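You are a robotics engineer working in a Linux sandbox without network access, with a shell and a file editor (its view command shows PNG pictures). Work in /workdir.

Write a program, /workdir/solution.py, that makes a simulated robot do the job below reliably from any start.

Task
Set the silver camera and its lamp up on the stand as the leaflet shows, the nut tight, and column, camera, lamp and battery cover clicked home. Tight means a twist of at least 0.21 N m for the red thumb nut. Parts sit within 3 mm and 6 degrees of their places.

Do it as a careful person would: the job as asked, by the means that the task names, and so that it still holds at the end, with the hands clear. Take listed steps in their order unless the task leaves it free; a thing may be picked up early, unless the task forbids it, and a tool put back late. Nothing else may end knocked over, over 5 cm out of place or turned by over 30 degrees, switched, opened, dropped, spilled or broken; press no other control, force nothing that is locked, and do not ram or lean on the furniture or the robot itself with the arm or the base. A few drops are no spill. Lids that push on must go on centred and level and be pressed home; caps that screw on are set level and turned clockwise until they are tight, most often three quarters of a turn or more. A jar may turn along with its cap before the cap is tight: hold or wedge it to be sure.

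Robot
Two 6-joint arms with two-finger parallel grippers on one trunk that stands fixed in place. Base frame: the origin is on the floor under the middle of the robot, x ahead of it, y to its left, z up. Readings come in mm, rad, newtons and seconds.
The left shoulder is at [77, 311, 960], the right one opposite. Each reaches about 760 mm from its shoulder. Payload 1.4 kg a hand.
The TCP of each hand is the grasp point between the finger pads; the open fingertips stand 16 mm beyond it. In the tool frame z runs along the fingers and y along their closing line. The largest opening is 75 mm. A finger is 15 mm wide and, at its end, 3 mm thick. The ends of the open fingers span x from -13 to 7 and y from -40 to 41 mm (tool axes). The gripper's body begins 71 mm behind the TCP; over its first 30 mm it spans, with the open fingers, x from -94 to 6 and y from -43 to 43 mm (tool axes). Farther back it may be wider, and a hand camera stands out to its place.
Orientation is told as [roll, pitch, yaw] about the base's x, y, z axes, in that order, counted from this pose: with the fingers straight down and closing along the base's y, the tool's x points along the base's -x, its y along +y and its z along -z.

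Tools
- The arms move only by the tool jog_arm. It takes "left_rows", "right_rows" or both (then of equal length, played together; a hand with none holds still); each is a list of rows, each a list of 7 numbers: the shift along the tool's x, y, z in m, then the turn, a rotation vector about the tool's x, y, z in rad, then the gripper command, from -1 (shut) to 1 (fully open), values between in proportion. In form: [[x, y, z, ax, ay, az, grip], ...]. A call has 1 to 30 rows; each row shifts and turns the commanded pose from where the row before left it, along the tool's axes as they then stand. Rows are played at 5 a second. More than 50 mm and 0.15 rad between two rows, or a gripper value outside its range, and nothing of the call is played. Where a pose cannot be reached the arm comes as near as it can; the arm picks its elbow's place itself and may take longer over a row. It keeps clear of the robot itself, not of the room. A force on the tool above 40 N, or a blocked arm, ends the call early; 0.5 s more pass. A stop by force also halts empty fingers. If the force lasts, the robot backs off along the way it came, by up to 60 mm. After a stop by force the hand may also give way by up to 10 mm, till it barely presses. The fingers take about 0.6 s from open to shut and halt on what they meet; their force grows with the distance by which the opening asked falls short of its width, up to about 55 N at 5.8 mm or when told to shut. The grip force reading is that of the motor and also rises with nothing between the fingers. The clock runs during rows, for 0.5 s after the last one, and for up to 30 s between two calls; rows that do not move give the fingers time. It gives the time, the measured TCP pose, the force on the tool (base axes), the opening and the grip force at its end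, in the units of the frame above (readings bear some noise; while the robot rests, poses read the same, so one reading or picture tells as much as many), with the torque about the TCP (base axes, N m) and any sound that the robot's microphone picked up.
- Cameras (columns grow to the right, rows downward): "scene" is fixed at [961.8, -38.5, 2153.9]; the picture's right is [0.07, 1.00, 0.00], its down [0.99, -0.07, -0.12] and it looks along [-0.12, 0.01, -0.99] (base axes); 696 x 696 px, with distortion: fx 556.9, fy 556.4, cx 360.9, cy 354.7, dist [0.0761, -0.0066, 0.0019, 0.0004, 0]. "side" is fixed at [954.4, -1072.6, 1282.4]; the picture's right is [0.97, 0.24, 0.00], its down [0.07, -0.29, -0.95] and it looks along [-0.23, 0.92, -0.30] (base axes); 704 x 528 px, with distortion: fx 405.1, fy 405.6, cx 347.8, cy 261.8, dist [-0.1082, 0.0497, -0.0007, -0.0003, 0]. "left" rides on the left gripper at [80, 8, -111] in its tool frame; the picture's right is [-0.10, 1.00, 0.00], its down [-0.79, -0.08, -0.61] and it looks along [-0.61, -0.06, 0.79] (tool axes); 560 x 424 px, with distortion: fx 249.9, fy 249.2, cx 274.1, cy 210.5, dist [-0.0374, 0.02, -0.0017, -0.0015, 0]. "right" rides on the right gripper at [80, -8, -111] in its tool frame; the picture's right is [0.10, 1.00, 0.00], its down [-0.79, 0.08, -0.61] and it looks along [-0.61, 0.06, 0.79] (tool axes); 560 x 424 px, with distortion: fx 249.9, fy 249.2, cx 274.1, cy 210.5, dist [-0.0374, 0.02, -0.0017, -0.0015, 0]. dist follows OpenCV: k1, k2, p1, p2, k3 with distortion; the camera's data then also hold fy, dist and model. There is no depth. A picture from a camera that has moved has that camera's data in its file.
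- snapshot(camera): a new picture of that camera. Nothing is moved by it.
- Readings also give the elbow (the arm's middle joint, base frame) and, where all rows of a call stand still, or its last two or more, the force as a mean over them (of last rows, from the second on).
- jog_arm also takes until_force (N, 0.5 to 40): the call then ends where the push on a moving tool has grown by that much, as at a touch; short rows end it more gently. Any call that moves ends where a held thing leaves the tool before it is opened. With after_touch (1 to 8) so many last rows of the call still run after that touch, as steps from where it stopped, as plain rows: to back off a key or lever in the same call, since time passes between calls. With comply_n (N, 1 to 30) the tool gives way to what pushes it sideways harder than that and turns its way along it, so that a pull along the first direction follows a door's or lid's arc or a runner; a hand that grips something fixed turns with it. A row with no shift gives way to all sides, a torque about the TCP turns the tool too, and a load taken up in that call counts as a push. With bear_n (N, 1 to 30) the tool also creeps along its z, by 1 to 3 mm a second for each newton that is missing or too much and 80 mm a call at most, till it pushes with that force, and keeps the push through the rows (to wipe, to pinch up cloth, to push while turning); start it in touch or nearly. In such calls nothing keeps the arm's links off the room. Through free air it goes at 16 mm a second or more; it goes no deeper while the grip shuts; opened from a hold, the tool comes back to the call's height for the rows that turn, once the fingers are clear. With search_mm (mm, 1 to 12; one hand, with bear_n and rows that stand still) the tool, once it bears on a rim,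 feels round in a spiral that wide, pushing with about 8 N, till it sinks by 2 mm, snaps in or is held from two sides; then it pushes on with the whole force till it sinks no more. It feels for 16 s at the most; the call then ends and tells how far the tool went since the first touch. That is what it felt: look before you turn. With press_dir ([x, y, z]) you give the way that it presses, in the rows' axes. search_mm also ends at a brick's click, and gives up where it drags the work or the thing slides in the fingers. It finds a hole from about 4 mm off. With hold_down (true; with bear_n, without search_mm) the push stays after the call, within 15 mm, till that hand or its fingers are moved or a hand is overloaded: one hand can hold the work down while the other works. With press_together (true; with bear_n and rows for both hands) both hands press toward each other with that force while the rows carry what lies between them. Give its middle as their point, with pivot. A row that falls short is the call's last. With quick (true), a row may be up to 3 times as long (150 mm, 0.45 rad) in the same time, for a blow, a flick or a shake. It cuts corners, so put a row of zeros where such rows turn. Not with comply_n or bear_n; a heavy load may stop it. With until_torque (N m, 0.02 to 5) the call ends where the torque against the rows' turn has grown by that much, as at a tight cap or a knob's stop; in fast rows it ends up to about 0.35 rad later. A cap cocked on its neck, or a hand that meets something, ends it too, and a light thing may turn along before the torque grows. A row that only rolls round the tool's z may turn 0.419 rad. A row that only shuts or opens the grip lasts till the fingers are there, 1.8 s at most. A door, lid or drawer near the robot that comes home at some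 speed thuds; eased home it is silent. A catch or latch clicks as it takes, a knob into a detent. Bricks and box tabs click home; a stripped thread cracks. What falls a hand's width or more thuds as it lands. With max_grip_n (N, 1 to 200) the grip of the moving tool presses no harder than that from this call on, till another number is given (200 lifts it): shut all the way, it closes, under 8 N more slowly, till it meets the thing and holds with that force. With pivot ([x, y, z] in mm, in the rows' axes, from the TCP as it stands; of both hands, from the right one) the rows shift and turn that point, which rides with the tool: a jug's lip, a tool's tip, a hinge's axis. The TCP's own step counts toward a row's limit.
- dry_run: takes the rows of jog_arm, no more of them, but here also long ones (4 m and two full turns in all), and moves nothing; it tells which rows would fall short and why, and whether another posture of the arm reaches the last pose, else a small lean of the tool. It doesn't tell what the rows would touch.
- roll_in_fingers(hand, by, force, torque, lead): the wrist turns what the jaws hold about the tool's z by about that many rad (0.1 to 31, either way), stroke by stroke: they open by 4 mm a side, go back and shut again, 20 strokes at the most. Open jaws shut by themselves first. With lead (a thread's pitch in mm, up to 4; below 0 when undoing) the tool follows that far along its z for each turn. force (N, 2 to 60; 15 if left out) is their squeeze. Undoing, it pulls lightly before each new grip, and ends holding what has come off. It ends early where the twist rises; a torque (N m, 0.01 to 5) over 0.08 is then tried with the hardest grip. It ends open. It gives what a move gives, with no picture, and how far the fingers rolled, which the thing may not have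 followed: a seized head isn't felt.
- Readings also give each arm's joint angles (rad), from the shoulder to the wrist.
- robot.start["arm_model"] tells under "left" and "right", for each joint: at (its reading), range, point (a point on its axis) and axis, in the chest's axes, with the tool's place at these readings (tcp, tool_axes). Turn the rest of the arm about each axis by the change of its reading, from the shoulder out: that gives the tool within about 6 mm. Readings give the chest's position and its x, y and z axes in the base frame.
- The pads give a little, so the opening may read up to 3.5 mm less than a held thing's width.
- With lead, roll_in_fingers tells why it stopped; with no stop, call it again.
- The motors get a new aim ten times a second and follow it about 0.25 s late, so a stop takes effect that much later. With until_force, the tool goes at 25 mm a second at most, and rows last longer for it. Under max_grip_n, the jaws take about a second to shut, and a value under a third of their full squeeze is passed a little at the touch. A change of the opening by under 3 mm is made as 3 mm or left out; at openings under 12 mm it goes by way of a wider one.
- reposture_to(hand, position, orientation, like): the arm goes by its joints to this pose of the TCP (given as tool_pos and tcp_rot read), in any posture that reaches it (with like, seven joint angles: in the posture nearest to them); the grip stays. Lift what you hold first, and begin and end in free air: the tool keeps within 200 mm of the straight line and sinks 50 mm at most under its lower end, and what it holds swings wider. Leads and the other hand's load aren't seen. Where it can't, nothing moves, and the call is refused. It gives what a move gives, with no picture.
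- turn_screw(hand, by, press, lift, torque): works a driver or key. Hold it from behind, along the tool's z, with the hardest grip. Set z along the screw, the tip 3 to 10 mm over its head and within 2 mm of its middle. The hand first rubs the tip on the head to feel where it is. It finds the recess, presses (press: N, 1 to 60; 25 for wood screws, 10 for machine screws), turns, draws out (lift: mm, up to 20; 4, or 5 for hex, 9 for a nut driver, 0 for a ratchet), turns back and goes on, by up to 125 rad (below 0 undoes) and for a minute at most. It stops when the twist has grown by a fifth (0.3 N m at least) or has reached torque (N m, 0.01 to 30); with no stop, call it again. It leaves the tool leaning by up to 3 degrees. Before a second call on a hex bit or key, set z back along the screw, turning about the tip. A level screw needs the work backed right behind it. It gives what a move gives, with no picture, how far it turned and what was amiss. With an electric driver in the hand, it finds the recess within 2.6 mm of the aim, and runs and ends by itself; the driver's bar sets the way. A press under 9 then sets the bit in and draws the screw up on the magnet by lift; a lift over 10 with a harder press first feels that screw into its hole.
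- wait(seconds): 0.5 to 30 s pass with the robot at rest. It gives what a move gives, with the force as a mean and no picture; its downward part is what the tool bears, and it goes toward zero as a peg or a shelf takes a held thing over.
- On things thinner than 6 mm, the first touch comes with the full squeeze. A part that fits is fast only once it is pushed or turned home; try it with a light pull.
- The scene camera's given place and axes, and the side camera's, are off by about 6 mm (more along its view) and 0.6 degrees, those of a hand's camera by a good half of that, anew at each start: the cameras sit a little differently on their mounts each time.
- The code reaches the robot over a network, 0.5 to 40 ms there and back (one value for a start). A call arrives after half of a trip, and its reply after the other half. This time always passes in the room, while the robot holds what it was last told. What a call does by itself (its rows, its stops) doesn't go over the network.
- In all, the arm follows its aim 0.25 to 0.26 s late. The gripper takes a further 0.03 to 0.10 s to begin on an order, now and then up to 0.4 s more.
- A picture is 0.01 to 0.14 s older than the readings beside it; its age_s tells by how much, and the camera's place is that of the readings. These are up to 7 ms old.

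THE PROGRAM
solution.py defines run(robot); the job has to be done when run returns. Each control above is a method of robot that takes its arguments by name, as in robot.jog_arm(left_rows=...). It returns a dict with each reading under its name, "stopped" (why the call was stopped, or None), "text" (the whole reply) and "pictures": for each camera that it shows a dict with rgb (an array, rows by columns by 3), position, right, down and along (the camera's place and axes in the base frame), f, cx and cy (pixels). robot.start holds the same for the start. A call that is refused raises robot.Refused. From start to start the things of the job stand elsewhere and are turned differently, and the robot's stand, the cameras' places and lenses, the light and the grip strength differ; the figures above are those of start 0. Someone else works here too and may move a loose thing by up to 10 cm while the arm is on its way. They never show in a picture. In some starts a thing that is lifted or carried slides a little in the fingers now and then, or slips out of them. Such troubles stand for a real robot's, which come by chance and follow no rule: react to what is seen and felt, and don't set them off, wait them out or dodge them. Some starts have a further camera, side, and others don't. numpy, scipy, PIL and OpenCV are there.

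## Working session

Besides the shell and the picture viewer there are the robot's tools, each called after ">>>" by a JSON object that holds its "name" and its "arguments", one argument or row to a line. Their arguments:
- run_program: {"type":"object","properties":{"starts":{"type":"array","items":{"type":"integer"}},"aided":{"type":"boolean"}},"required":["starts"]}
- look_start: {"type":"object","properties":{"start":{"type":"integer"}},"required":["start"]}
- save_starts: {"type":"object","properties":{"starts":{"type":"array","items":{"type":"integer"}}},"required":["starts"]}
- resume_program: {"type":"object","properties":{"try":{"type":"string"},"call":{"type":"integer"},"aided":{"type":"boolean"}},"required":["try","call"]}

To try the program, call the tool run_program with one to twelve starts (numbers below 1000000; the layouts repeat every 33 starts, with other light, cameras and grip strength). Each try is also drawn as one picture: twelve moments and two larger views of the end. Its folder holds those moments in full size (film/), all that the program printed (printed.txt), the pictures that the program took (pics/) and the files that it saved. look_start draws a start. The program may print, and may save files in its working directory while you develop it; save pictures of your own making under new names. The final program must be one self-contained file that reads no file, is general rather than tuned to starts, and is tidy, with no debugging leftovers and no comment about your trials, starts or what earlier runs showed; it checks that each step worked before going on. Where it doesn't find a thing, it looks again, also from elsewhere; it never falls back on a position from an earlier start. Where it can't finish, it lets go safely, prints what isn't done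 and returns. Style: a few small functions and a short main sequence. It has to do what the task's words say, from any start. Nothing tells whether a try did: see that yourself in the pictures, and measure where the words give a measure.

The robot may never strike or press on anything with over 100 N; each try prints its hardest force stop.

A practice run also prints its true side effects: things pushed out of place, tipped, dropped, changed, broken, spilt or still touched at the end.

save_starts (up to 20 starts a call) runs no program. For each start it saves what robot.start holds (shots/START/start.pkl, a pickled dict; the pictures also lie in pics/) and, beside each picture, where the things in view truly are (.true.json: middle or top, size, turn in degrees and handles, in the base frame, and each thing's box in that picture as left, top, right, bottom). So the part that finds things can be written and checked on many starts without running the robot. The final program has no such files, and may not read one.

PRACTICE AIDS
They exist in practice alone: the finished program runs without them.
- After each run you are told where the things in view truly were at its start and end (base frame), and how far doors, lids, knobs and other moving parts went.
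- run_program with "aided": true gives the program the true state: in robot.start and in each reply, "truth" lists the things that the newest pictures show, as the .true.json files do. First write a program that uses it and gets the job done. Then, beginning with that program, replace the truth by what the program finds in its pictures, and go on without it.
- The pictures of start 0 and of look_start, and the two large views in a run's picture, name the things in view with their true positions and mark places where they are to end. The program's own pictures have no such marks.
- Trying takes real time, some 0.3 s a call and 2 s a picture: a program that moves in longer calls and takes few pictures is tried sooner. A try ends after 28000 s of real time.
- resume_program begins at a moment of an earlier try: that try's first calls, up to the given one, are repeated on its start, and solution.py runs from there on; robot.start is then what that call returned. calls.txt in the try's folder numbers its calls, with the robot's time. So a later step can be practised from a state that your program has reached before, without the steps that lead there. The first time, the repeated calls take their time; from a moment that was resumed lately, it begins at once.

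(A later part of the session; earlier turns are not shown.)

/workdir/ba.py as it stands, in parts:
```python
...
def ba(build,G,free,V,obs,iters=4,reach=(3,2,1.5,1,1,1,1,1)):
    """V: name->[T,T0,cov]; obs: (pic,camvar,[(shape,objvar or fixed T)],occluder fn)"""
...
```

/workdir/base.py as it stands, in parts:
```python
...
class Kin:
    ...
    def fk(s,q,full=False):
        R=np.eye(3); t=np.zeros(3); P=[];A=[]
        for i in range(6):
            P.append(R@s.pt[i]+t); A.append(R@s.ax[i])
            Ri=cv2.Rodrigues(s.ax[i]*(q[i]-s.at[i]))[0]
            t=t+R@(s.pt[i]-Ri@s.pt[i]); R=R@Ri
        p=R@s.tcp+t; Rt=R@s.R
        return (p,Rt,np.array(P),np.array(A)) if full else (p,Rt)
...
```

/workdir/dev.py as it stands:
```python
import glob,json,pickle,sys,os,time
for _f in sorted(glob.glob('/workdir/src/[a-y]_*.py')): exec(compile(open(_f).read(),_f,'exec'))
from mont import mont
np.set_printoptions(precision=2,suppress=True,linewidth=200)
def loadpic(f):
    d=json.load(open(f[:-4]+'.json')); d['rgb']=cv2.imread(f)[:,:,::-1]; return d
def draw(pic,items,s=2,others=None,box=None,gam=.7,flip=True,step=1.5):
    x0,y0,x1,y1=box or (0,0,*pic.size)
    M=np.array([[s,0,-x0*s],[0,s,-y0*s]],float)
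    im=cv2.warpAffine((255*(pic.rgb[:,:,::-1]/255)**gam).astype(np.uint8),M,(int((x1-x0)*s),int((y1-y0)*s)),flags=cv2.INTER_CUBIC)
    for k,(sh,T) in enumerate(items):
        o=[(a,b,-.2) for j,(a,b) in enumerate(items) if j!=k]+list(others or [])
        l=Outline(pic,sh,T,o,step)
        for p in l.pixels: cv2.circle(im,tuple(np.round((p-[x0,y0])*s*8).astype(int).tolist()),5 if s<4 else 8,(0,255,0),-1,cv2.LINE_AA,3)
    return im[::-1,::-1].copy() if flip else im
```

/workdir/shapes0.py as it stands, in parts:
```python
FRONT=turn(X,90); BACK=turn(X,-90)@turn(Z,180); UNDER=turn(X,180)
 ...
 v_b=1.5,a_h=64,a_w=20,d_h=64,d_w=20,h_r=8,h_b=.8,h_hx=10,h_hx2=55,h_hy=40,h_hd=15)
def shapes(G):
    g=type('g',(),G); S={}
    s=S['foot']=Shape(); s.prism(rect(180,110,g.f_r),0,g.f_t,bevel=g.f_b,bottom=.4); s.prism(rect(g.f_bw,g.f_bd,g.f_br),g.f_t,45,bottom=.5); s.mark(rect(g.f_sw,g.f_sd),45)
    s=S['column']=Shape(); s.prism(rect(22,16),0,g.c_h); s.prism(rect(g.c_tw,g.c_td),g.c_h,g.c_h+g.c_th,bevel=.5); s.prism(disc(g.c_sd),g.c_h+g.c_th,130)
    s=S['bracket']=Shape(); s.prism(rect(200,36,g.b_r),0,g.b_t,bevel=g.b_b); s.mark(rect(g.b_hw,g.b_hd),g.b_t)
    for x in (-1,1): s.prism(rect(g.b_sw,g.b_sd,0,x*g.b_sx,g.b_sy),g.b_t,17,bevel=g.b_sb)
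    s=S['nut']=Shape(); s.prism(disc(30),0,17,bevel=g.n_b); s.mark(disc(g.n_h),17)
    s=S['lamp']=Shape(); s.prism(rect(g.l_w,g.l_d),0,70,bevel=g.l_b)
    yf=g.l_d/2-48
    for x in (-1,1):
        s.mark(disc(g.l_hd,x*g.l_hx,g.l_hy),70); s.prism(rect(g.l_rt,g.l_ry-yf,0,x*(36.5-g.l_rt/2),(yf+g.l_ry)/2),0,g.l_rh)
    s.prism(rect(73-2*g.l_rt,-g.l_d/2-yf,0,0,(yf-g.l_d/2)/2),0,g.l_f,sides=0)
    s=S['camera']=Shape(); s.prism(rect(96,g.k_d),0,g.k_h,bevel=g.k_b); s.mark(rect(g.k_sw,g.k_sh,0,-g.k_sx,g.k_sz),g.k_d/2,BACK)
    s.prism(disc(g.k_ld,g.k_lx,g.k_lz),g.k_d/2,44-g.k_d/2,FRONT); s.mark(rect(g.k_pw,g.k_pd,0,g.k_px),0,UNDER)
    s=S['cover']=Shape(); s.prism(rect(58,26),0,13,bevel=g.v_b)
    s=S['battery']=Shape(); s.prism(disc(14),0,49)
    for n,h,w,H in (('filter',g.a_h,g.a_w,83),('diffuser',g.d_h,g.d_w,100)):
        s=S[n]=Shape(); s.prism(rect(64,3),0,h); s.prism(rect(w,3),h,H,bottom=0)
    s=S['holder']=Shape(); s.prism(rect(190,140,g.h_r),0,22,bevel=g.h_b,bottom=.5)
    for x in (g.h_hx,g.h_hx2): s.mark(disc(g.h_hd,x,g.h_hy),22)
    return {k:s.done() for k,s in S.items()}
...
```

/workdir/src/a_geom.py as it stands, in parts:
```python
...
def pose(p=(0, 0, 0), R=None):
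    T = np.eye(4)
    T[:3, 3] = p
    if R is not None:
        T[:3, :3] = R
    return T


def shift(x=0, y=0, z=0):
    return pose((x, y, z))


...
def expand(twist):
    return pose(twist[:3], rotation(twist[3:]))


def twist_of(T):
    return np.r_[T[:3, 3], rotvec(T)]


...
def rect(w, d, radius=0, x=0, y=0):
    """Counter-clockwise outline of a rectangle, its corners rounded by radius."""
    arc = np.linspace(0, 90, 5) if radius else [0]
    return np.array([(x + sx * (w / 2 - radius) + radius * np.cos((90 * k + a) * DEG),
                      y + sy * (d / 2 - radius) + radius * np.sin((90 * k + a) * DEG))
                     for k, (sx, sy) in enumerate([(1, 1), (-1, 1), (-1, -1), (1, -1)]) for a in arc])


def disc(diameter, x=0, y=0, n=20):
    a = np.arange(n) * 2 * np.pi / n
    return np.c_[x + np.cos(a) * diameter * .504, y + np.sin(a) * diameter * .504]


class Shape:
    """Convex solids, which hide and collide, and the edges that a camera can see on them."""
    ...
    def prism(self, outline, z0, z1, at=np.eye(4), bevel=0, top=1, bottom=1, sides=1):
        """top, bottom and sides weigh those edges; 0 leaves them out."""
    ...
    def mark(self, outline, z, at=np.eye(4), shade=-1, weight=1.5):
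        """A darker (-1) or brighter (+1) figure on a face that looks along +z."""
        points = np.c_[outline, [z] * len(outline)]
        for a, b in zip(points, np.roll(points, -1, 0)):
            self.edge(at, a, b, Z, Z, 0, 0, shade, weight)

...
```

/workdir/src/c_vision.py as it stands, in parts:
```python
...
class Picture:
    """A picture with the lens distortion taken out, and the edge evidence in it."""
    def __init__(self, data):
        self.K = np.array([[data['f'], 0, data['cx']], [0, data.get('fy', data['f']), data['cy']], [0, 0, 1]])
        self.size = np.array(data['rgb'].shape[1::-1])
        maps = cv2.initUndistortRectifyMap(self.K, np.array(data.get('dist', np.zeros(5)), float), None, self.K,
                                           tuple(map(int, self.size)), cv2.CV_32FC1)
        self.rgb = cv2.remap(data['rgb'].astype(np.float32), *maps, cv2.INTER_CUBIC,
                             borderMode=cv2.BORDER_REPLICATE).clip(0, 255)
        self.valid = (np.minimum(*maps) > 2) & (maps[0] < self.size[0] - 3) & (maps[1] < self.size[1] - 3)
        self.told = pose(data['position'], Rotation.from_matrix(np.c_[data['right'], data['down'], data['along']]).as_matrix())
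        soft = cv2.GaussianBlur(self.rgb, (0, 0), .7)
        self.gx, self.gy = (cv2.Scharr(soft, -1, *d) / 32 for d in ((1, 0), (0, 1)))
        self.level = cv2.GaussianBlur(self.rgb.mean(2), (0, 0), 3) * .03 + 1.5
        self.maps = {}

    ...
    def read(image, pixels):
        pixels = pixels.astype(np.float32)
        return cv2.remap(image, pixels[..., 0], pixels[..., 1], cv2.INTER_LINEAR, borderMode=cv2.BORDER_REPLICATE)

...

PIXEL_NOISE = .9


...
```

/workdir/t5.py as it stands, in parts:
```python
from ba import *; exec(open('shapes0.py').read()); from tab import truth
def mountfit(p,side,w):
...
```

View /workdir/v/a.png

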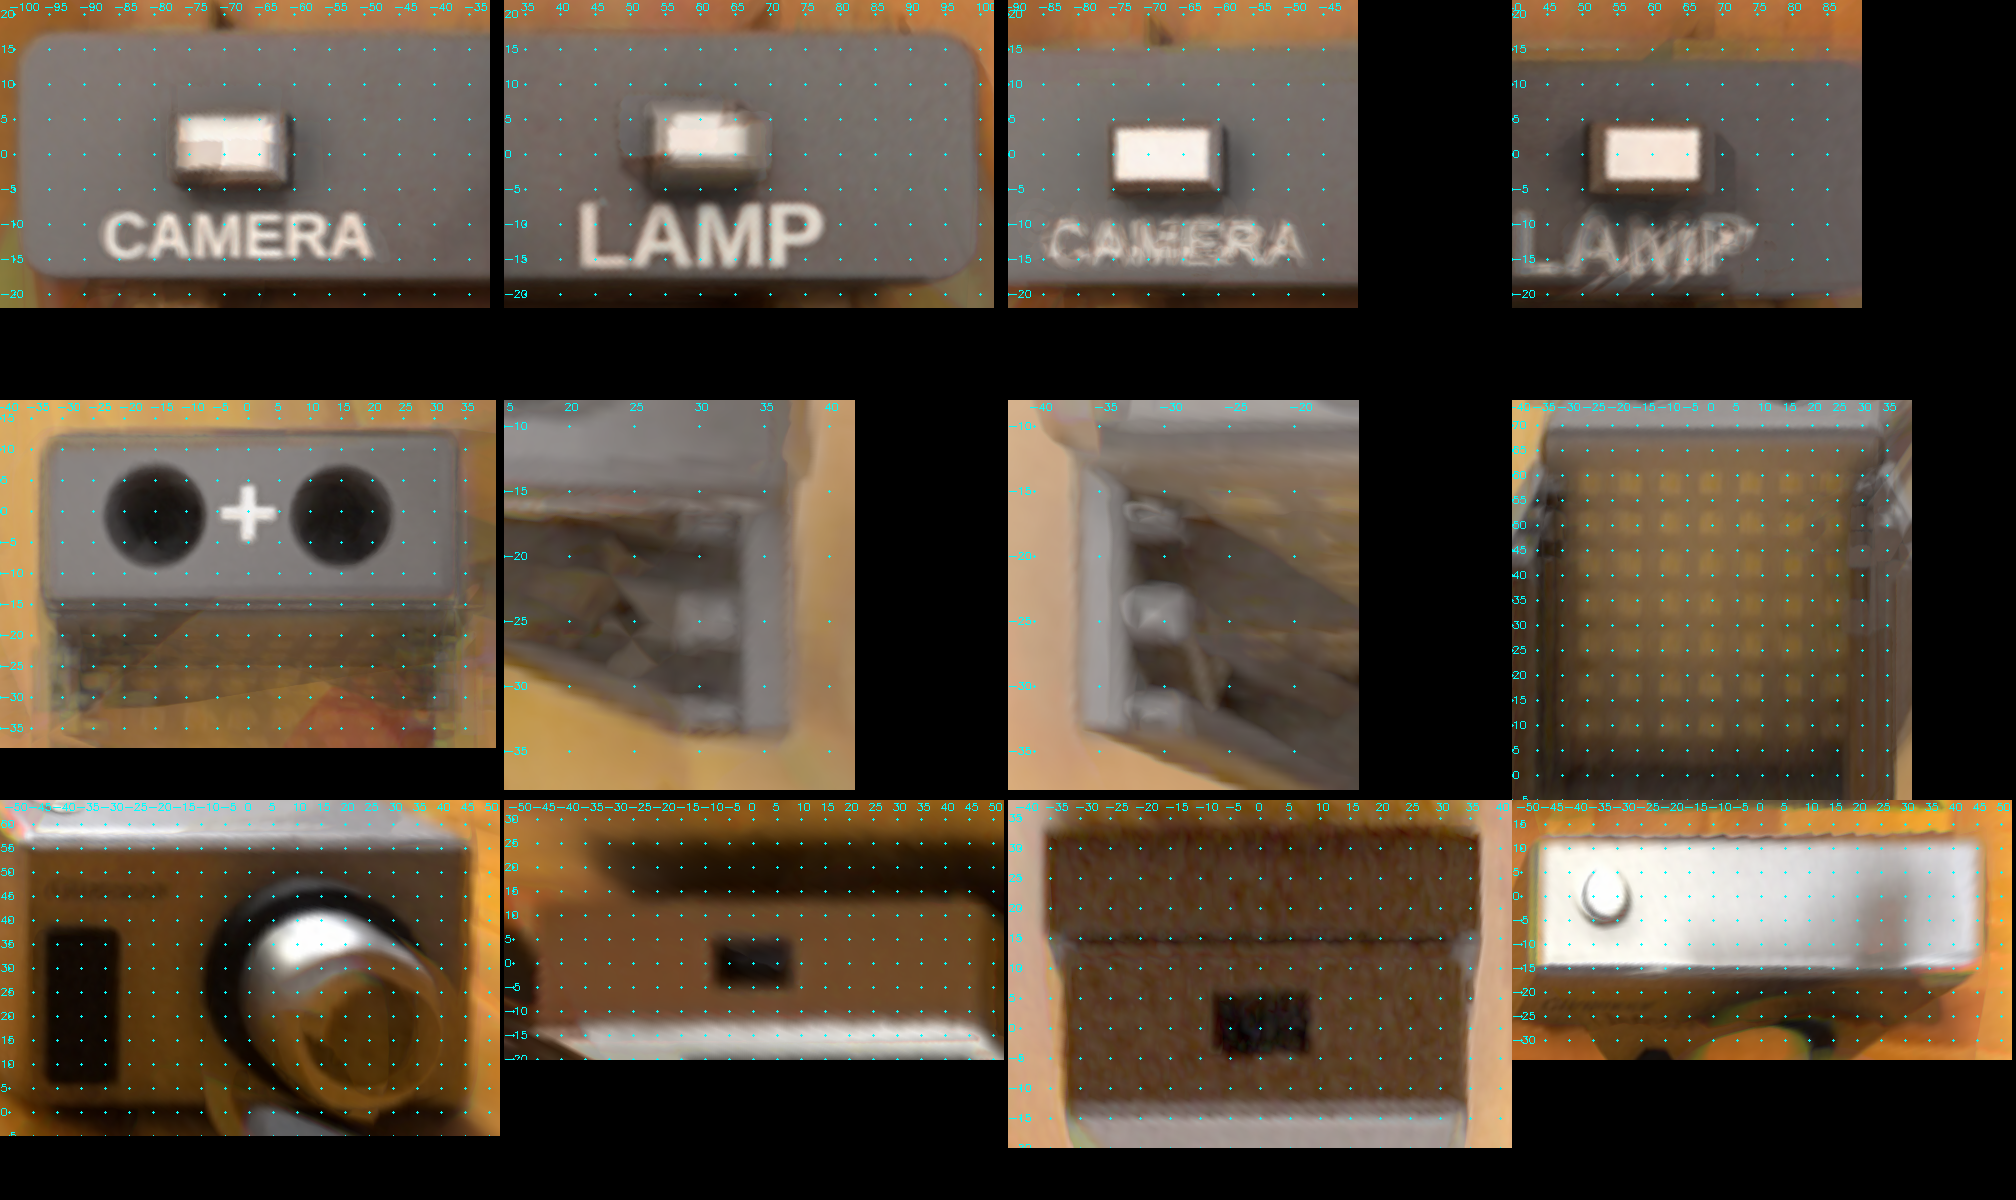

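```bash
cd /workdir; python3 - <<'E'
s=open('src/c_vision.py').read()
s=s.replace("""        soft = cv2.GaussianBlur(self.rgb, (0, 0), .7)
        self.gx, self.gy = (cv2.Scharr(soft, -1, *d) / 32 for d in ((1, 0), (0, 1)))
        self.level = cv2.GaussianBlur(self.rgb.mean(2), (0, 0), 3) * .03 + 1.5
""","""        soft = cv2.GaussianBlur(self.rgb ** GAMMA, (0, 0), .7)
        self.gx, self.gy = (cv2.Scharr(soft, -1, *d) / 32 for d in ((1, 0), (0, 1)))
        around = cv2.GaussianBlur(soft.mean(2), (0, 0), 2.5) ** (1 / GAMMA) + 1
        self.level = (around * .03 + 1.5) * GAMMA * around ** (GAMMA - 1)
""").replace("PIXEL_NOISE = .9","PIXEL_NOISE = .9\nGAMMA = 1")
open('src/c_vision.py','w').write(s)
s=open('shapes0.py').read()
a=s.index("    s=S['bracket']"); b=s.index("    s=S['cover']")
s=s[:a]+'''    s=S['bracket']=Shape(); s.prism(rect(200,36,g.b_r),0,g.b_t,bevel=g.b_b); s.mark(rect(g.b_hw,g.b_hd),g.b_t)
    for x in (g.b_x1,g.b_x2): s.prism(rect(g.b_sw,g.b_sd,0,x,0),g.b_t,g.b_sh-1.2,top=.5,bottom=.5,sides=.5); s.mark(rect(g.b_tw,g.b_td,0,x),g.b_sh,shade=1)
    s=S['nut']=Shape(); s.prism(disc(g.n_d),0,g.n_t,bevel=g.n_b); s.mark(disc(g.n_h),g.n_t)
    s=S['lamp']=Shape(); s.prism(rect(g.l_w,g.l_y1-g.l_y0,0,0,(g.l_y0+g.l_y1)/2),0,g.l_h,bevel=g.l_b)
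    yf=g.l_yf
    for x in (-1,1):
        s.mark(disc(g.l_hd,x*g.l_hx),g.l_h); s.prism(rect(g.l_rt,g.l_ry-yf,0,x*(g.l_rx-g.l_rt/2),(yf+g.l_ry)/2),0,g.l_rh)
        s.prism(rect(g.l_rx-g.l_rt-g.l_ix,2.5,0,x*(g.l_rx-g.l_rt+g.l_ix)/2,yf+1.25),g.l_f,60,top=0,bottom=0,sides=.3)
    s.prism(rect(2*g.l_rx-2*g.l_rt,g.l_y0-yf,0,0,(yf+g.l_y0)/2),0,g.l_f,sides=0,top=.3)
    s.mark(rect(g.l_pw,g.l_pd,0,0,g.l_py),0,UNDER)
    s=S['camera']=Shape(); s.prism(rect(g.k_w,g.k_d),0,g.k_h,bevel=g.k_b); s.mark(rect(g.k_sw,g.k_sh,0,-g.k_sx,g.k_sz),g.k_d/2+g.k_so,BACK)
    s.prism(disc(g.k_rd,g.k_lx,g.k_lz),g.k_d/2,g.k_d/2+g.k_rh,FRONT); s.prism(disc(g.k_ld,g.k_lx,g.k_lz),g.k_d/2+g.k_rh,g.k_ll,FRONT); s.mark(rect(g.k_pw,g.k_pd,0,g.k_px,g.k_py),0,UNDER)
    s.mark(rect(g.k_gw,g.k_gh,0,g.k_gx,g.k_gz),g.k_d/2+g.k_go,FRONT); s.prism(disc(g.k_bd,g.k_bx),g.k_h,60,top=.5,bottom=.5)
'''+s[b:]
s=s.replace("rect(58,26),0,13,bevel=g.v_b","rect(g.v_w,g.v_d,g.v_r),0,g.v_h,bevel=g.v_b").replace("s.prism(disc(14),0,49)","s.prism(disc(g.y_d),0,g.y_h)").replace("rect(64,3),0,h","rect(g.a_W,g.a_t),0,h").replace("rect(w,3),h,H","rect(w,g.a_t),h,H")
a=s.index("G=dict("); b=s.index("def shapes")
s=s[:a]+'''G=dict(f_t=12.3,f_r=29.5,f_b=3,f_bw=43.6,f_bd=35.6,f_br=4.6,f_sw=22.3,f_sd=16.3,
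 c_h=110,c_tw=16,c_td=11.4,c_th=7.2,c_sd=5.5,
 b_t=9,b_r=6,b_b=1.4,b_x1=-68,b_x2=60,b_sw=16,b_sd=10,b_hw=16.3,b_hd=11.4,b_sh=17,b_tw=13.6,b_td=7.6,
 n_h=7,n_b=.3,n_d=30,n_t=17,
 l_w=68,l_y0=-14,l_y1=14,l_h=70,l_b=2.5,l_hx=15,l_hd=16.4,l_rh=62,l_rt=3.5,l_rx=36.5,l_ry=-12.3,l_yf=-33.3,l_f=4.5,l_ix=28.5,l_pw=16.5,l_pd=10.5,l_py=0,
 k_w=96,k_h=57.4,k_d=30,k_b=3.5,k_sx=10,k_sz=28.6,k_sw=62,k_sh=44,k_so=0,k_lx=10,k_ld=32,k_rd=40,k_rh=3,k_ll=29,k_lz=29,k_pw=16.6,k_pd=10.3,k_px=0,k_py=0,k_gw=15,k_gh=32,k_gx=-36.5,k_gz=22,k_go=1,k_bd=9,k_bx=-35,
 v_b=1.5,v_w=58,v_d=26,v_h=13,v_r=3,y_d=14,y_h=49,a_W=64,a_t=3,a_h=63.8,a_w=20.8,d_h=63.9,d_w=20.8,h_r=8,h_b=1.2,h_hx=0,h_hx2=55,h_hy=45,h_hd=15.7)
'''+s[b:]
open('shapes0.py','w').write(s)
E
cat > t8.py <<'E'
import dev,sys; dev.GAMMA=float(sys.argv[1])
from t5 import *
V,o,meta=pickle.load(open('ba1.pkl','rb'))
for k in V:
    if 'lamp' in k: V[k][0]=V[k][0]@shift(0,-.7,0); V[k][1]=V[k][1]@shift(0,-.5,0)
def P(f):
    p=Picture(loadpic(f)); p.rgb=None; return p
obs=[(P(x[0]),)+x for x in o]
ba(shapes,G,list(G),V,obs,7,reach=(2,1.5,1.5,1,1,1,1))
pickle.dump((V,o,meta),open(f'ba2_{sys.argv[1]}.pkl','wb')); pickle.dump(G,open(f'G2_{sys.argv[1]}.pkl','wb'))
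E
export OPENBLAS_NUM_THREADS=1; (python3 t8.py 1 > o1 &  python3 t8.py 2 > o2; wait); sed 's/([0-9.]*)//g' o1 o2
```

```text
{'foot': (0.22, 0.63), 'bracket': (0.2, 0.59), 'nut': (0.24, 0.48), 'camera': (0.26, 0.5), 'lamp': (0.23, 0.51), 'cover': (0.19, 0.67), 'battery': (0.24, 0.62), 'filter': (0.24, 0.46), 'diffuser': (0.26, 0.5), 'holder': (0.18, 0.63), 'column': (0.22, 0.5)}
f_t=12.59 f_r=29.58 f_b=3.42 f_bw=43.57 f_bd=35.56 f_br=4.59 f_sw=22.07 f_sd=16.11 c_h=110.13 c_tw=16.12 c_td=11.27 c_th=6.92 c_sd=5.22 b_t=8.99 b_r=6.08 b_b=1.50 b_x1=-68.01 b_x2=60.01 b_sw=16.29 b_sd=8.55 b_hw=16.12 b_hd=11.22 b_sh=16.91 b_tw=13.39 b_td=7.38 n_h=6.93 n_b=-0.44 n_d=29.86 n_t=17.41 l_w=69.63 l_y0=-14.22 l_y1=14.79 l_h=69.88 l_b=3.86 l_hx=15.00 l_hd=16.30 l_rh=61.75 l_rt=3.56 l_rx=36.36 l_ry=-12.83 l_yf=-32.96 l_f=4.14 l_ix=28.02 l_pw=16.45 l_pd=10.33 l_py=0.34 k_w=96.07 k_h=57.51 k_d=31.65 k_b=5.38 k_sx=10.15 k_sz=28.70 k_sw=62.10 k_sh=43.75 k_so=-0.47 k_lx=11.66 k_ld=33.63 k_rd=43.50 k_rh=3.83 k_ll=28.62 k_lz=27.35 k_pw=16.78 k_pd=10.27 k_px=-0.04 k_py=0.23 k_gw=15.04 k_gh=32.04 k_gx=-35.69 k_gz=23.13 k_go=0.50 k_bd=9.67 k_bx=-32.82 v_b=2.24 v_w=58.37 v_d=26.22 v_h=13.55 v_r=3.69 y_d=13.35 y_h=48.37 a_W=63.84 a_t=3.06 a_h=63.44 a_w=20.74 d_h=63.15 d_w=20.95 h_r=8.33 h_b=1.41 h_hx=0.06 h_hx2=55.03 h_hy=45.06 h_hd=15.65
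{'foot': (0.22, 0.58), 'bracket': (0.2, 0.56), 'nut': (0.24, 0.47), 'camera': (0.28, 0.46), 'lamp': (0.23, 0.49), 'cover': (0.2, 0.62), 'battery': (0.23, 0.61), 'filter': (0.23, 0.46), 'diffuser': (0.24, 0.51), 'holder': (0.17, 0.6), 'column': (0.21, 0.5)}
f_t=12.98 f_r=29.40 f_b=3.86 f_bw=43.97 f_bd=35.66 f_br=4.58 f_sw=22.57 f_sd=16.65 c_h=110.25 c_tw=16.22 c_td=11.30 c_th=6.89 c_sd=5.52 b_t=9.16 b_r=6.01 b_b=1.66 b_x1=-67.99 b_x2=60.00 b_sw=16.43 b_sd=8.22 b_hw=16.56 b_hd=11.59 b_sh=16.98 b_tw=13.22 b_td=7.17 n_h=7.47 n_b=-0.28 n_d=29.77 n_t=17.66 l_w=69.86 l_y0=-14.09 l_y1=14.89 l_h=70.01 l_b=3.88 l_hx=15.00 l_hd=16.63 l_rh=61.98 l_rt=3.54 l_rx=36.45 l_ry=-12.66 l_yf=-33.15 l_f=4.29 l_ix=28.08 l_pw=16.83 l_pd=10.95 l_py=0.15 k_w=96.50 k_h=57.72 k_d=31.51 k_b=5.87 k_sx=10.11 k_sz=28.77 k_sw=62.40 k_sh=44.04 k_so=-0.43 k_lx=11.66 k_ld=32.74 k_rd=43.89 k_rh=4.02 k_ll=28.68 k_lz=27.29 k_pw=17.25 k_pd=10.78 k_px=-0.09 k_py=0.12 k_gw=15.68 k_gh=32.44 k_gx=-35.72 k_gz=23.26 k_go=0.51 k_bd=10.22 k_bx=-33.05 v_b=2.76 v_w=58.43 v_d=26.22 v_h=14.31 v_r=3.54 y_d=13.71 y_h=48.19 a_W=64.12 a_t=2.97 a_h=63.44 a_w=21.06 d_h=63.10 d_w=21.28 h_r=8.04 h_b=1.36 h_hx=0.05 h_hx2=55.09 h_hy=45.12 h_hd=16.29
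```

```bash
cd /workdir; sed -i 's/^GAMMA = 1/GAMMA = 2/' src/c_vision.py; cat > t9.py <<'E'
from t5 import *
from base import Kin
from scipy.optimize import least_squares
V,o,meta=pickle.load(open('ba2_2.pkl','rb'))
def grav(K,q):
    p,R,P,A=K.fk(q,True)
    pts=[(P[1]+P[2])/2,P[2],(P[2]+P[3])/2,P[3],P[4],p+R@[-44,0,-100]]; m=[.6,.9,.5,.45,.45,.75]; dist=[1,1,2,2,3,5]
    return np.array([sum(mm*9.81*np.cross(x-P[j],-Z)@A[j]/1000 for x,mm,d in zip(pts,m,dist) if d>=j) for j in range(6)])
sc=np.array([1,1,1,57.3,57.3,57.3])
for s in (1,3,5):
  for side in ('left','right'):
    D_=[(V[c[0]][0],m) for c,m in zip(o,meta) if m[0]==s and m[1]==side]
    m=D_[0][1]; K=Kin({'arm_model':m[4],'chest position':m[5]},side); M=m[3]
    g=np.array([grav(K,m[2][side]['q']) for _,m in D_]); sg=np.array([np.clip((m[2][side]['qc']-m[2][side]['q'])/.005,-1,1) for _,m in D_])
    def f(x,mode):
        r=[]
        for (C,m),gg,ss in zip(D_,g,sg):
            q=m[2][side]['q']+x[:6]*DEG+(x[12:18]*gg*DEG if mode>0 else 0)+(x[18:24]*ss*DEG if mode>1 else 0)+(x[30:36]*np.tanh(gg/.03)*DEG if mode>2 else 0)
            T=expand(x[24:30]/sc)@pose(*K.fk(q))@M@expand(x[6:12]/sc); r.append(twist_of(inv(T@shift(0,0,130))@C@shift(0,0,130))*sc*[1,1,1,3,3,3])
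        return np.r_[np.ravel(r),x[:6]*.05,x[6:12]*[.5,.5,.5,2,2,2],x[12:24]*.2,x[24:30]*[.7,.7,.7,3,3,3],x[30:]*.2]
    for mode in (0,1,2,3):
        r=least_squares(f,np.zeros(36),args=(mode,)); e=r.fun[:6*len(D_)].reshape(-1,6)/[1,1,1,3,3,3]
        print(s,side,mode,'res',e.std(0),*(['off',r.x[:6],'flex',r.x[12:18]] if mode in(1,3) else []),*(['\n     back',r.x[18:24],'gb',r.x[30:],'mnt',r.x[6:12],'base',r.x[24:30]] if mode==3 else []))
E
python3 t9.py
```

```text
1 left 0 res [1.28 0.87 0.78 0.31 0.32 0.31]
1 left 1 res [1.05 0.74 0.65 0.32 0.29 0.29] off [-0.38 -0.45 -0.79  1.06  2.38 -0.86] flex [-0.    0.03  0.26  0.64 -1.2   0.03]
1 left 2 res [0.67 0.59 0.51 0.31 0.29 0.24]
1 left 3 res [0.67 0.58 0.51 0.29 0.27 0.24] off [-0.34 -0.57 -0.09  1.02  2.56 -0.79] flex [ 0.    0.05  0.08  0.66 -1.13  0.02] 
     back [-0.16 -0.11 -0.02 -0.02  0.04 -0.08] gb [-0.   -0.04 -0.01  0.24  0.28  0.62] mnt [-0.07 -1.19  0.73 -0.14  0.08  0.07] base [ 4.07 -0.05 -1.23  0.05 -0.18 -1.16]
1 right 0 res [1.15 1.33 1.02 0.33 0.24 0.21]
1 right 1 res [1.03 1.07 0.96 0.24 0.24 0.21] off [-2.   -0.66 -3.32  1.54 -3.12 -3.61] flex [-0.    0.    0.85  0.47  1.25 -0.01]
1 right 2 res [0.53 0.83 0.71 0.22 0.16 0.19]
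1 right 3 res [0.53 0.84 0.71 0.22 0.15 0.19] off [-2.04 -0.32 -3.2   0.38 -3.15 -3.65] flex [ 0.    0.    0.83  0.26  1.63 -0.01] 
     back [-0.2  -0.08 -0.   -0.05 -0.06 -0.06] gb [ 0.   -0.02 -0.2   1.17 -0.04 -0.21] mnt [ 0.4  -0.52  0.82 -0.16  0.06 -0.02] base [ 2.49 -1.34 -0.26 -0.12  0.12  0.63]
3 left 0 res [1.12 0.88 0.74 0.29 0.22 0.17]
3 left 1 res [1.09 0.8  0.73 0.2  0.21 0.16] off [-0.67  0.84 -1.47 -2.32 -0.44  0.36] flex [0.   0.02 0.27 0.34 1.36 0.02]
3 left 2 res [0.47 0.63 0.64 0.15 0.13 0.14]
3 left 3 res [0.44 0.62 0.62 0.15 0.13 0.13] off [-0.59  0.69 -1.43 -2.33 -0.32  0.4 ] flex [-0.    0.03  0.25  0.3  -0.47  0.04] 
     back [-0.18 -0.05  0.01 -0.03 -0.16 -0.06] gb [ 0.    0.04 -0.09  0.14  0.18  1.36] mnt [-0.04 -0.09  0.42 -0.11  0.04  0.04] base [ 1.27  1.67  0.17  0.01 -0.89 -0.27]
3 right 0 res [0.75 0.73 0.82 0.23 0.2  0.16]
3 right 1 res [0.75 0.67 0.74 0.17 0.18 0.16] off [-0.94 -0.5  -1.15  0.79 -0.98  1.56] flex [0.   0.05 0.25 0.56 0.67 0.  ]
3 right 2 res [0.39 0.42 0.34 0.15 0.11 0.13]
3 right 3 res [0.4  0.41 0.32 0.15 0.11 0.13] off [-0.79 -0.39 -0.66 -0.28 -0.91  1.59] flex [ 0.    0.06  0.15  0.44 -0.19  0.  ] 
     back [-0.2  -0.1  -0.02 -0.05 -0.11 -0.07] gb [ 0.   -0.02 -0.04  1.06  0.11 -0.01] mnt [-0.   -0.09 -0.76 -0.07 -0.    0.  ] base [ 1.7  -1.75 -0.26  0.01 -0.02  0.38]
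5 left 0 res [1.2  1.65 1.36 0.86 0.33 0.29]
5 left 1 res [0.93 1.51 1.3  0.86 0.3  0.29] off [-1.46  0.86 -1.86  2.75 -0.54 -2.7 ] flex [-0.   -0.05  0.27  0.52 -0.93  0.  ]
5 left 2 res [0.74 1.29 1.15 0.86 0.25 0.28]
5 left 3 res [0.78 1.29 1.14 0.85 0.25 0.28] off [-1.49  0.52 -2.    2.76 -0.49 -2.65] flex [-0.   -0.02  0.33  0.08 -1.89  0.  ] 
     back [-0.16 -0.05  0.01 -0.11 -0.07 -0.11] gb [ 0.    0.03 -0.13  0.28  0.18  0.11] mnt [-1.33 -0.55  0.1   0.04  0.27  0.44] base [ 4.34  0.49 -2.12 -0.01 -0.07 -1.2 ]
5 right 0 res [1.28 2.54 1.28 0.44 0.27 0.31]
5 right 1 res [0.95 2.43 1.26 0.35 0.29 0.3 ] off [-0.07 -1.1   2.73  3.21  1.84  2.45] flex [-0.    0.1  -0.62  1.7   1.04 -0.  ]
5 right 2 res [0.75 2.32 0.87 0.34 0.24 0.3 ]
5 right 3 res [0.78 2.32 0.85 0.32 0.24 0.3 ] off [-0.08 -1.13  3.91  1.54  1.81  2.29] flex [-0.    0.11 -0.91  1.79  0.31 -0.01] 
     back [-0.23 -0.13  0.03 -0.   -0.09 -0.09] gb [ 0.   -0.07  0.25  1.8   0.22 -0.29] mnt [-0.22 -1.76  1.37 -0.5  -0.24 -0.15] base [ 3.62 -2.42 -2.47  0.08  0.26  0.88]
```

```bash
cd /workdir; ls; ls src runs | head -80; cat src/a_geom.py
```

```text
G1.pkl
G2_1.pkl
G2_2.pkl
__pycache__
ba.py
ba0.pkl
ba1.pkl
ba2_1.pkl
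ba2_2.pkl
base.py
dev.py
mont.py
o1
o2
pics
plot.py
runs
shapes0.py
shots
solution.py
src
start0
t1.py
t2.py
t3.py
t4.py
t5.py
t6.py
t7.py
t8.py
t9.py
tab.py
v
runs:
003_start3
004_start0
005_start0
006_start0
007_start1
008_start0
009_start1
009_start3
009_start5
010_start3

src:
a_geom.py
b_hand.py
c_vision.py
import itertools

import cv2
import numpy as np
from scipy.spatial import ConvexHull
from scipy.spatial.transform import Rotation

DEG = np.pi / 180
X, Y, Z = np.eye(3)


# ---------------------------------------------------------------- poses (4 x 4, mm)

def pose(p=(0, 0, 0), R=None):
    T = np.eye(4)
    T[:3, 3] = p
    if R is not None:
        T[:3, :3] = R
    return T


def shift(x=0, y=0, z=0):
    return pose((x, y, z))


def rotation(vector):
    return cv2.Rodrigues(np.asarray(vector, float))[0]


def rotvec(R):
    return Rotation.from_matrix(R[:3, :3]).as_rotvec()


def turn(axis, degrees):
    return pose(R=rotation(np.asarray(axis) * degrees * DEG))


def inv(T):
    return pose(-T[:3, :3].T @ T[:3, 3], T[:3, :3].T)


def apply(T, points):
    return np.asarray(points) @ T[:3, :3].T + T[:3, 3]


def expand(twist):
    return pose(twist[:3], rotation(twist[3:]))


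def twist_of(T):
    return np.r_[T[:3, 3], rotvec(T)]


def skew(v):
    return np.array([[0, -v[2], v[1]], [v[2], 0, -v[0]], [-v[1], v[0], 0]])


def adjoint(T):
    R = T[:3, :3]
    return np.block([[R, skew(T[:3, 3]) @ R], [np.zeros((3, 3)), R]])


def unit(v):
    v = np.asarray(v, float)
    return v / (np.linalg.norm(v, axis=-1, keepdims=True) + 1e-12)


def blend(A, B, s):
    return pose(A[:3, 3] + s * (B[:3, 3] - A[:3, 3]), A[:3, :3] @ rotation(s * rotvec(inv(A) @ B)))


def heading(v):
    return np.degrees(np.arctan2(v[1], v[0]))


def angle(a, b):
    return np.degrees(np.arccos(np.clip(unit(a) @ unit(b), -1, 1)))


def spread(*sigmas):
    """Covariance of a twist from three lengths (mm) and three angles (degrees)."""
    return np.diag((np.array(sigmas, float) * [1, 1, 1, DEG, DEG, DEG]) ** 2)


# ---------------------------------------------------------------- shapes

def rect(w, d, radius=0, x=0, y=0):
    """Counter-clockwise outline of a rectangle, its corners rounded by radius."""
    arc = np.linspace(0, 90, 5) if radius else [0]
    return np.array([(x + sx * (w / 2 - radius) + radius * np.cos((90 * k + a) * DEG),
                      y + sy * (d / 2 - radius) + radius * np.sin((90 * k + a) * DEG))
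                     for k, (sx, sy) in enumerate([(1, 1), (-1, 1), (-1, -1), (1, -1)]) for a in arc])


def disc(diameter, x=0, y=0, n=20):
    a = np.arange(n) * 2 * np.pi / n
    return np.c_[x + np.cos(a) * diameter * .504, y + np.sin(a) * diameter * .504]


class Shape:
    """Convex solids, which hide and collide, and the edges that a camera can see on them."""

    def __init__(self):
        self.solids, self.rows, self.patches = [], [], []

    def edge(self, at, a, b, n1, n2, smooth=0, bevel=0, shade=0, weight=1):
        """n1 and n2 are the normals of the faces that meet; shade is +1 where the left side is the brighter."""
        R = at[:3, :3]
        self.rows.append(np.r_[apply(at, a), apply(at, b), R @ n1, R @ n2, smooth, bevel, shade, weight])

    def solid(self, corners):
        corners = np.asarray(corners, float)
        planes = ConvexHull(corners).equations
        planes = planes[np.unique(planes.round(4), axis=0, return_index=True)[1]]
        self.solids.append((planes, corners))

    def prism(self, outline, z0, z1, at=np.eye(4), bevel=0, top=1, bottom=1, sides=1):
        """top, bottom and sides weigh those edges; 0 leaves them out."""
        n = len(outline)
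        low, high = np.c_[outline, [z0] * n], np.c_[outline, [z1] * n]
        normals = unit(np.cross(np.roll(low, -1, 0) - low, Z))
        for i in range(n):
            j = (i + 1) % n
            self.edge(at, high[i], high[j], normals[i], Z, 0, bevel, 0, top)
            self.edge(at, low[i], low[j], normals[i], -Z, 0, bevel, 0, bottom)
            smooth = normals[i] @ normals[j] > .8
            self.edge(at, low[j], high[j], normals[i], normals[j], smooth, 0 if smooth else bevel, 0, sides)
        self.solid(apply(at, np.r_[low, high]))

    def mark(self, outline, z, at=np.eye(4), shade=-1, weight=1.5):
        """A darker (-1) or brighter (+1) figure on a face that looks along +z."""
        points = np.c_[outline, [z] * len(outline)]
        for a, b in zip(points, np.roll(points, -1, 0)):
            self.edge(at, a, b, Z, Z, 0, 0, shade, weight)

    def add(self, other, at):
        for r in other.rows:
            self.edge(at, r[:3], r[3:6], r[6:9], r[9:12], *r[12:])
        for planes, corners in other.solids:
            self.solids.append((planes @ inv(at), apply(at, corners)))
        return self

    def done(self):
        rows = np.array([r for r in self.rows if r[-1] > 0]).reshape(-1, 16)
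        self.a, self.b, self.n1, self.n2 = np.split(rows[:, :12], 4, 1)
        self.smooth, self.bevel, self.shade, self.weight = rows[:, 12:].T
        self.corners = np.concatenate([c for _, c in self.solids])
        self.middle = (self.corners.min(0) + self.corners.max(0)) / 2
        self.radius = np.linalg.norm(self.corners - self.middle, axis=1).max()
        return self

    def hides(self, eye, points, grow):
        """Which points lie behind the shape (grown by so many mm), seen from the eye."""
        hidden = np.zeros(len(points), bool)
        rays = points - eye
        along = np.clip(rays @ (self.middle - eye) / (rays * rays).sum(1), 0, 1)
        near = np.linalg.norm(eye + along[:, None] * rays - self.middle, axis=1) < self.radius + 2 * abs(grow)
        if near.any():
            for planes, _ in self.solids:
                rate = rays[near] @ planes[:, :3].T
                rate[abs(rate) < 1e-9] = 1e-9
                t = (grow - planes[:, :3] @ eye - planes[:, 3]) / rate
                enter = np.where(rate < 0, t, 0).max(1)
                hidden[near] |= enter < np.where(rate > 0, t, 1).min(1).clip(max=1)
        return hidden

    def gap(self, points):
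        """A lower bound of each point's distance from the shape; negative inside."""
        return np.min([(points @ p[:, :3].T + p[:, 3]).max(1) for p, _ in self.solids], 0)

    def edge_points(self, index, fraction, eye):
        """Points on edges as the eye sees them: a rounded edge lies a little inside the sharp one."""
        a, b, n1, n2 = self.a[index], self.b[index], self.n1[index], self.n2[index]
        points = a + fraction[:, None] * (b - a)
        ray = eye - points
        both = ((n1 * ray).sum(1) > 0) & ((n2 * ray).sum(1) > 0)
        rim = unit(np.cross(b - a, ray))
        rim *= np.sign((rim * (n1 + n2)).sum(1))[:, None]
        return points + self.bevel[index, None] * (np.where(both[:, None], unit(n1 + n2), rim) - n1 - n2), ~both
```

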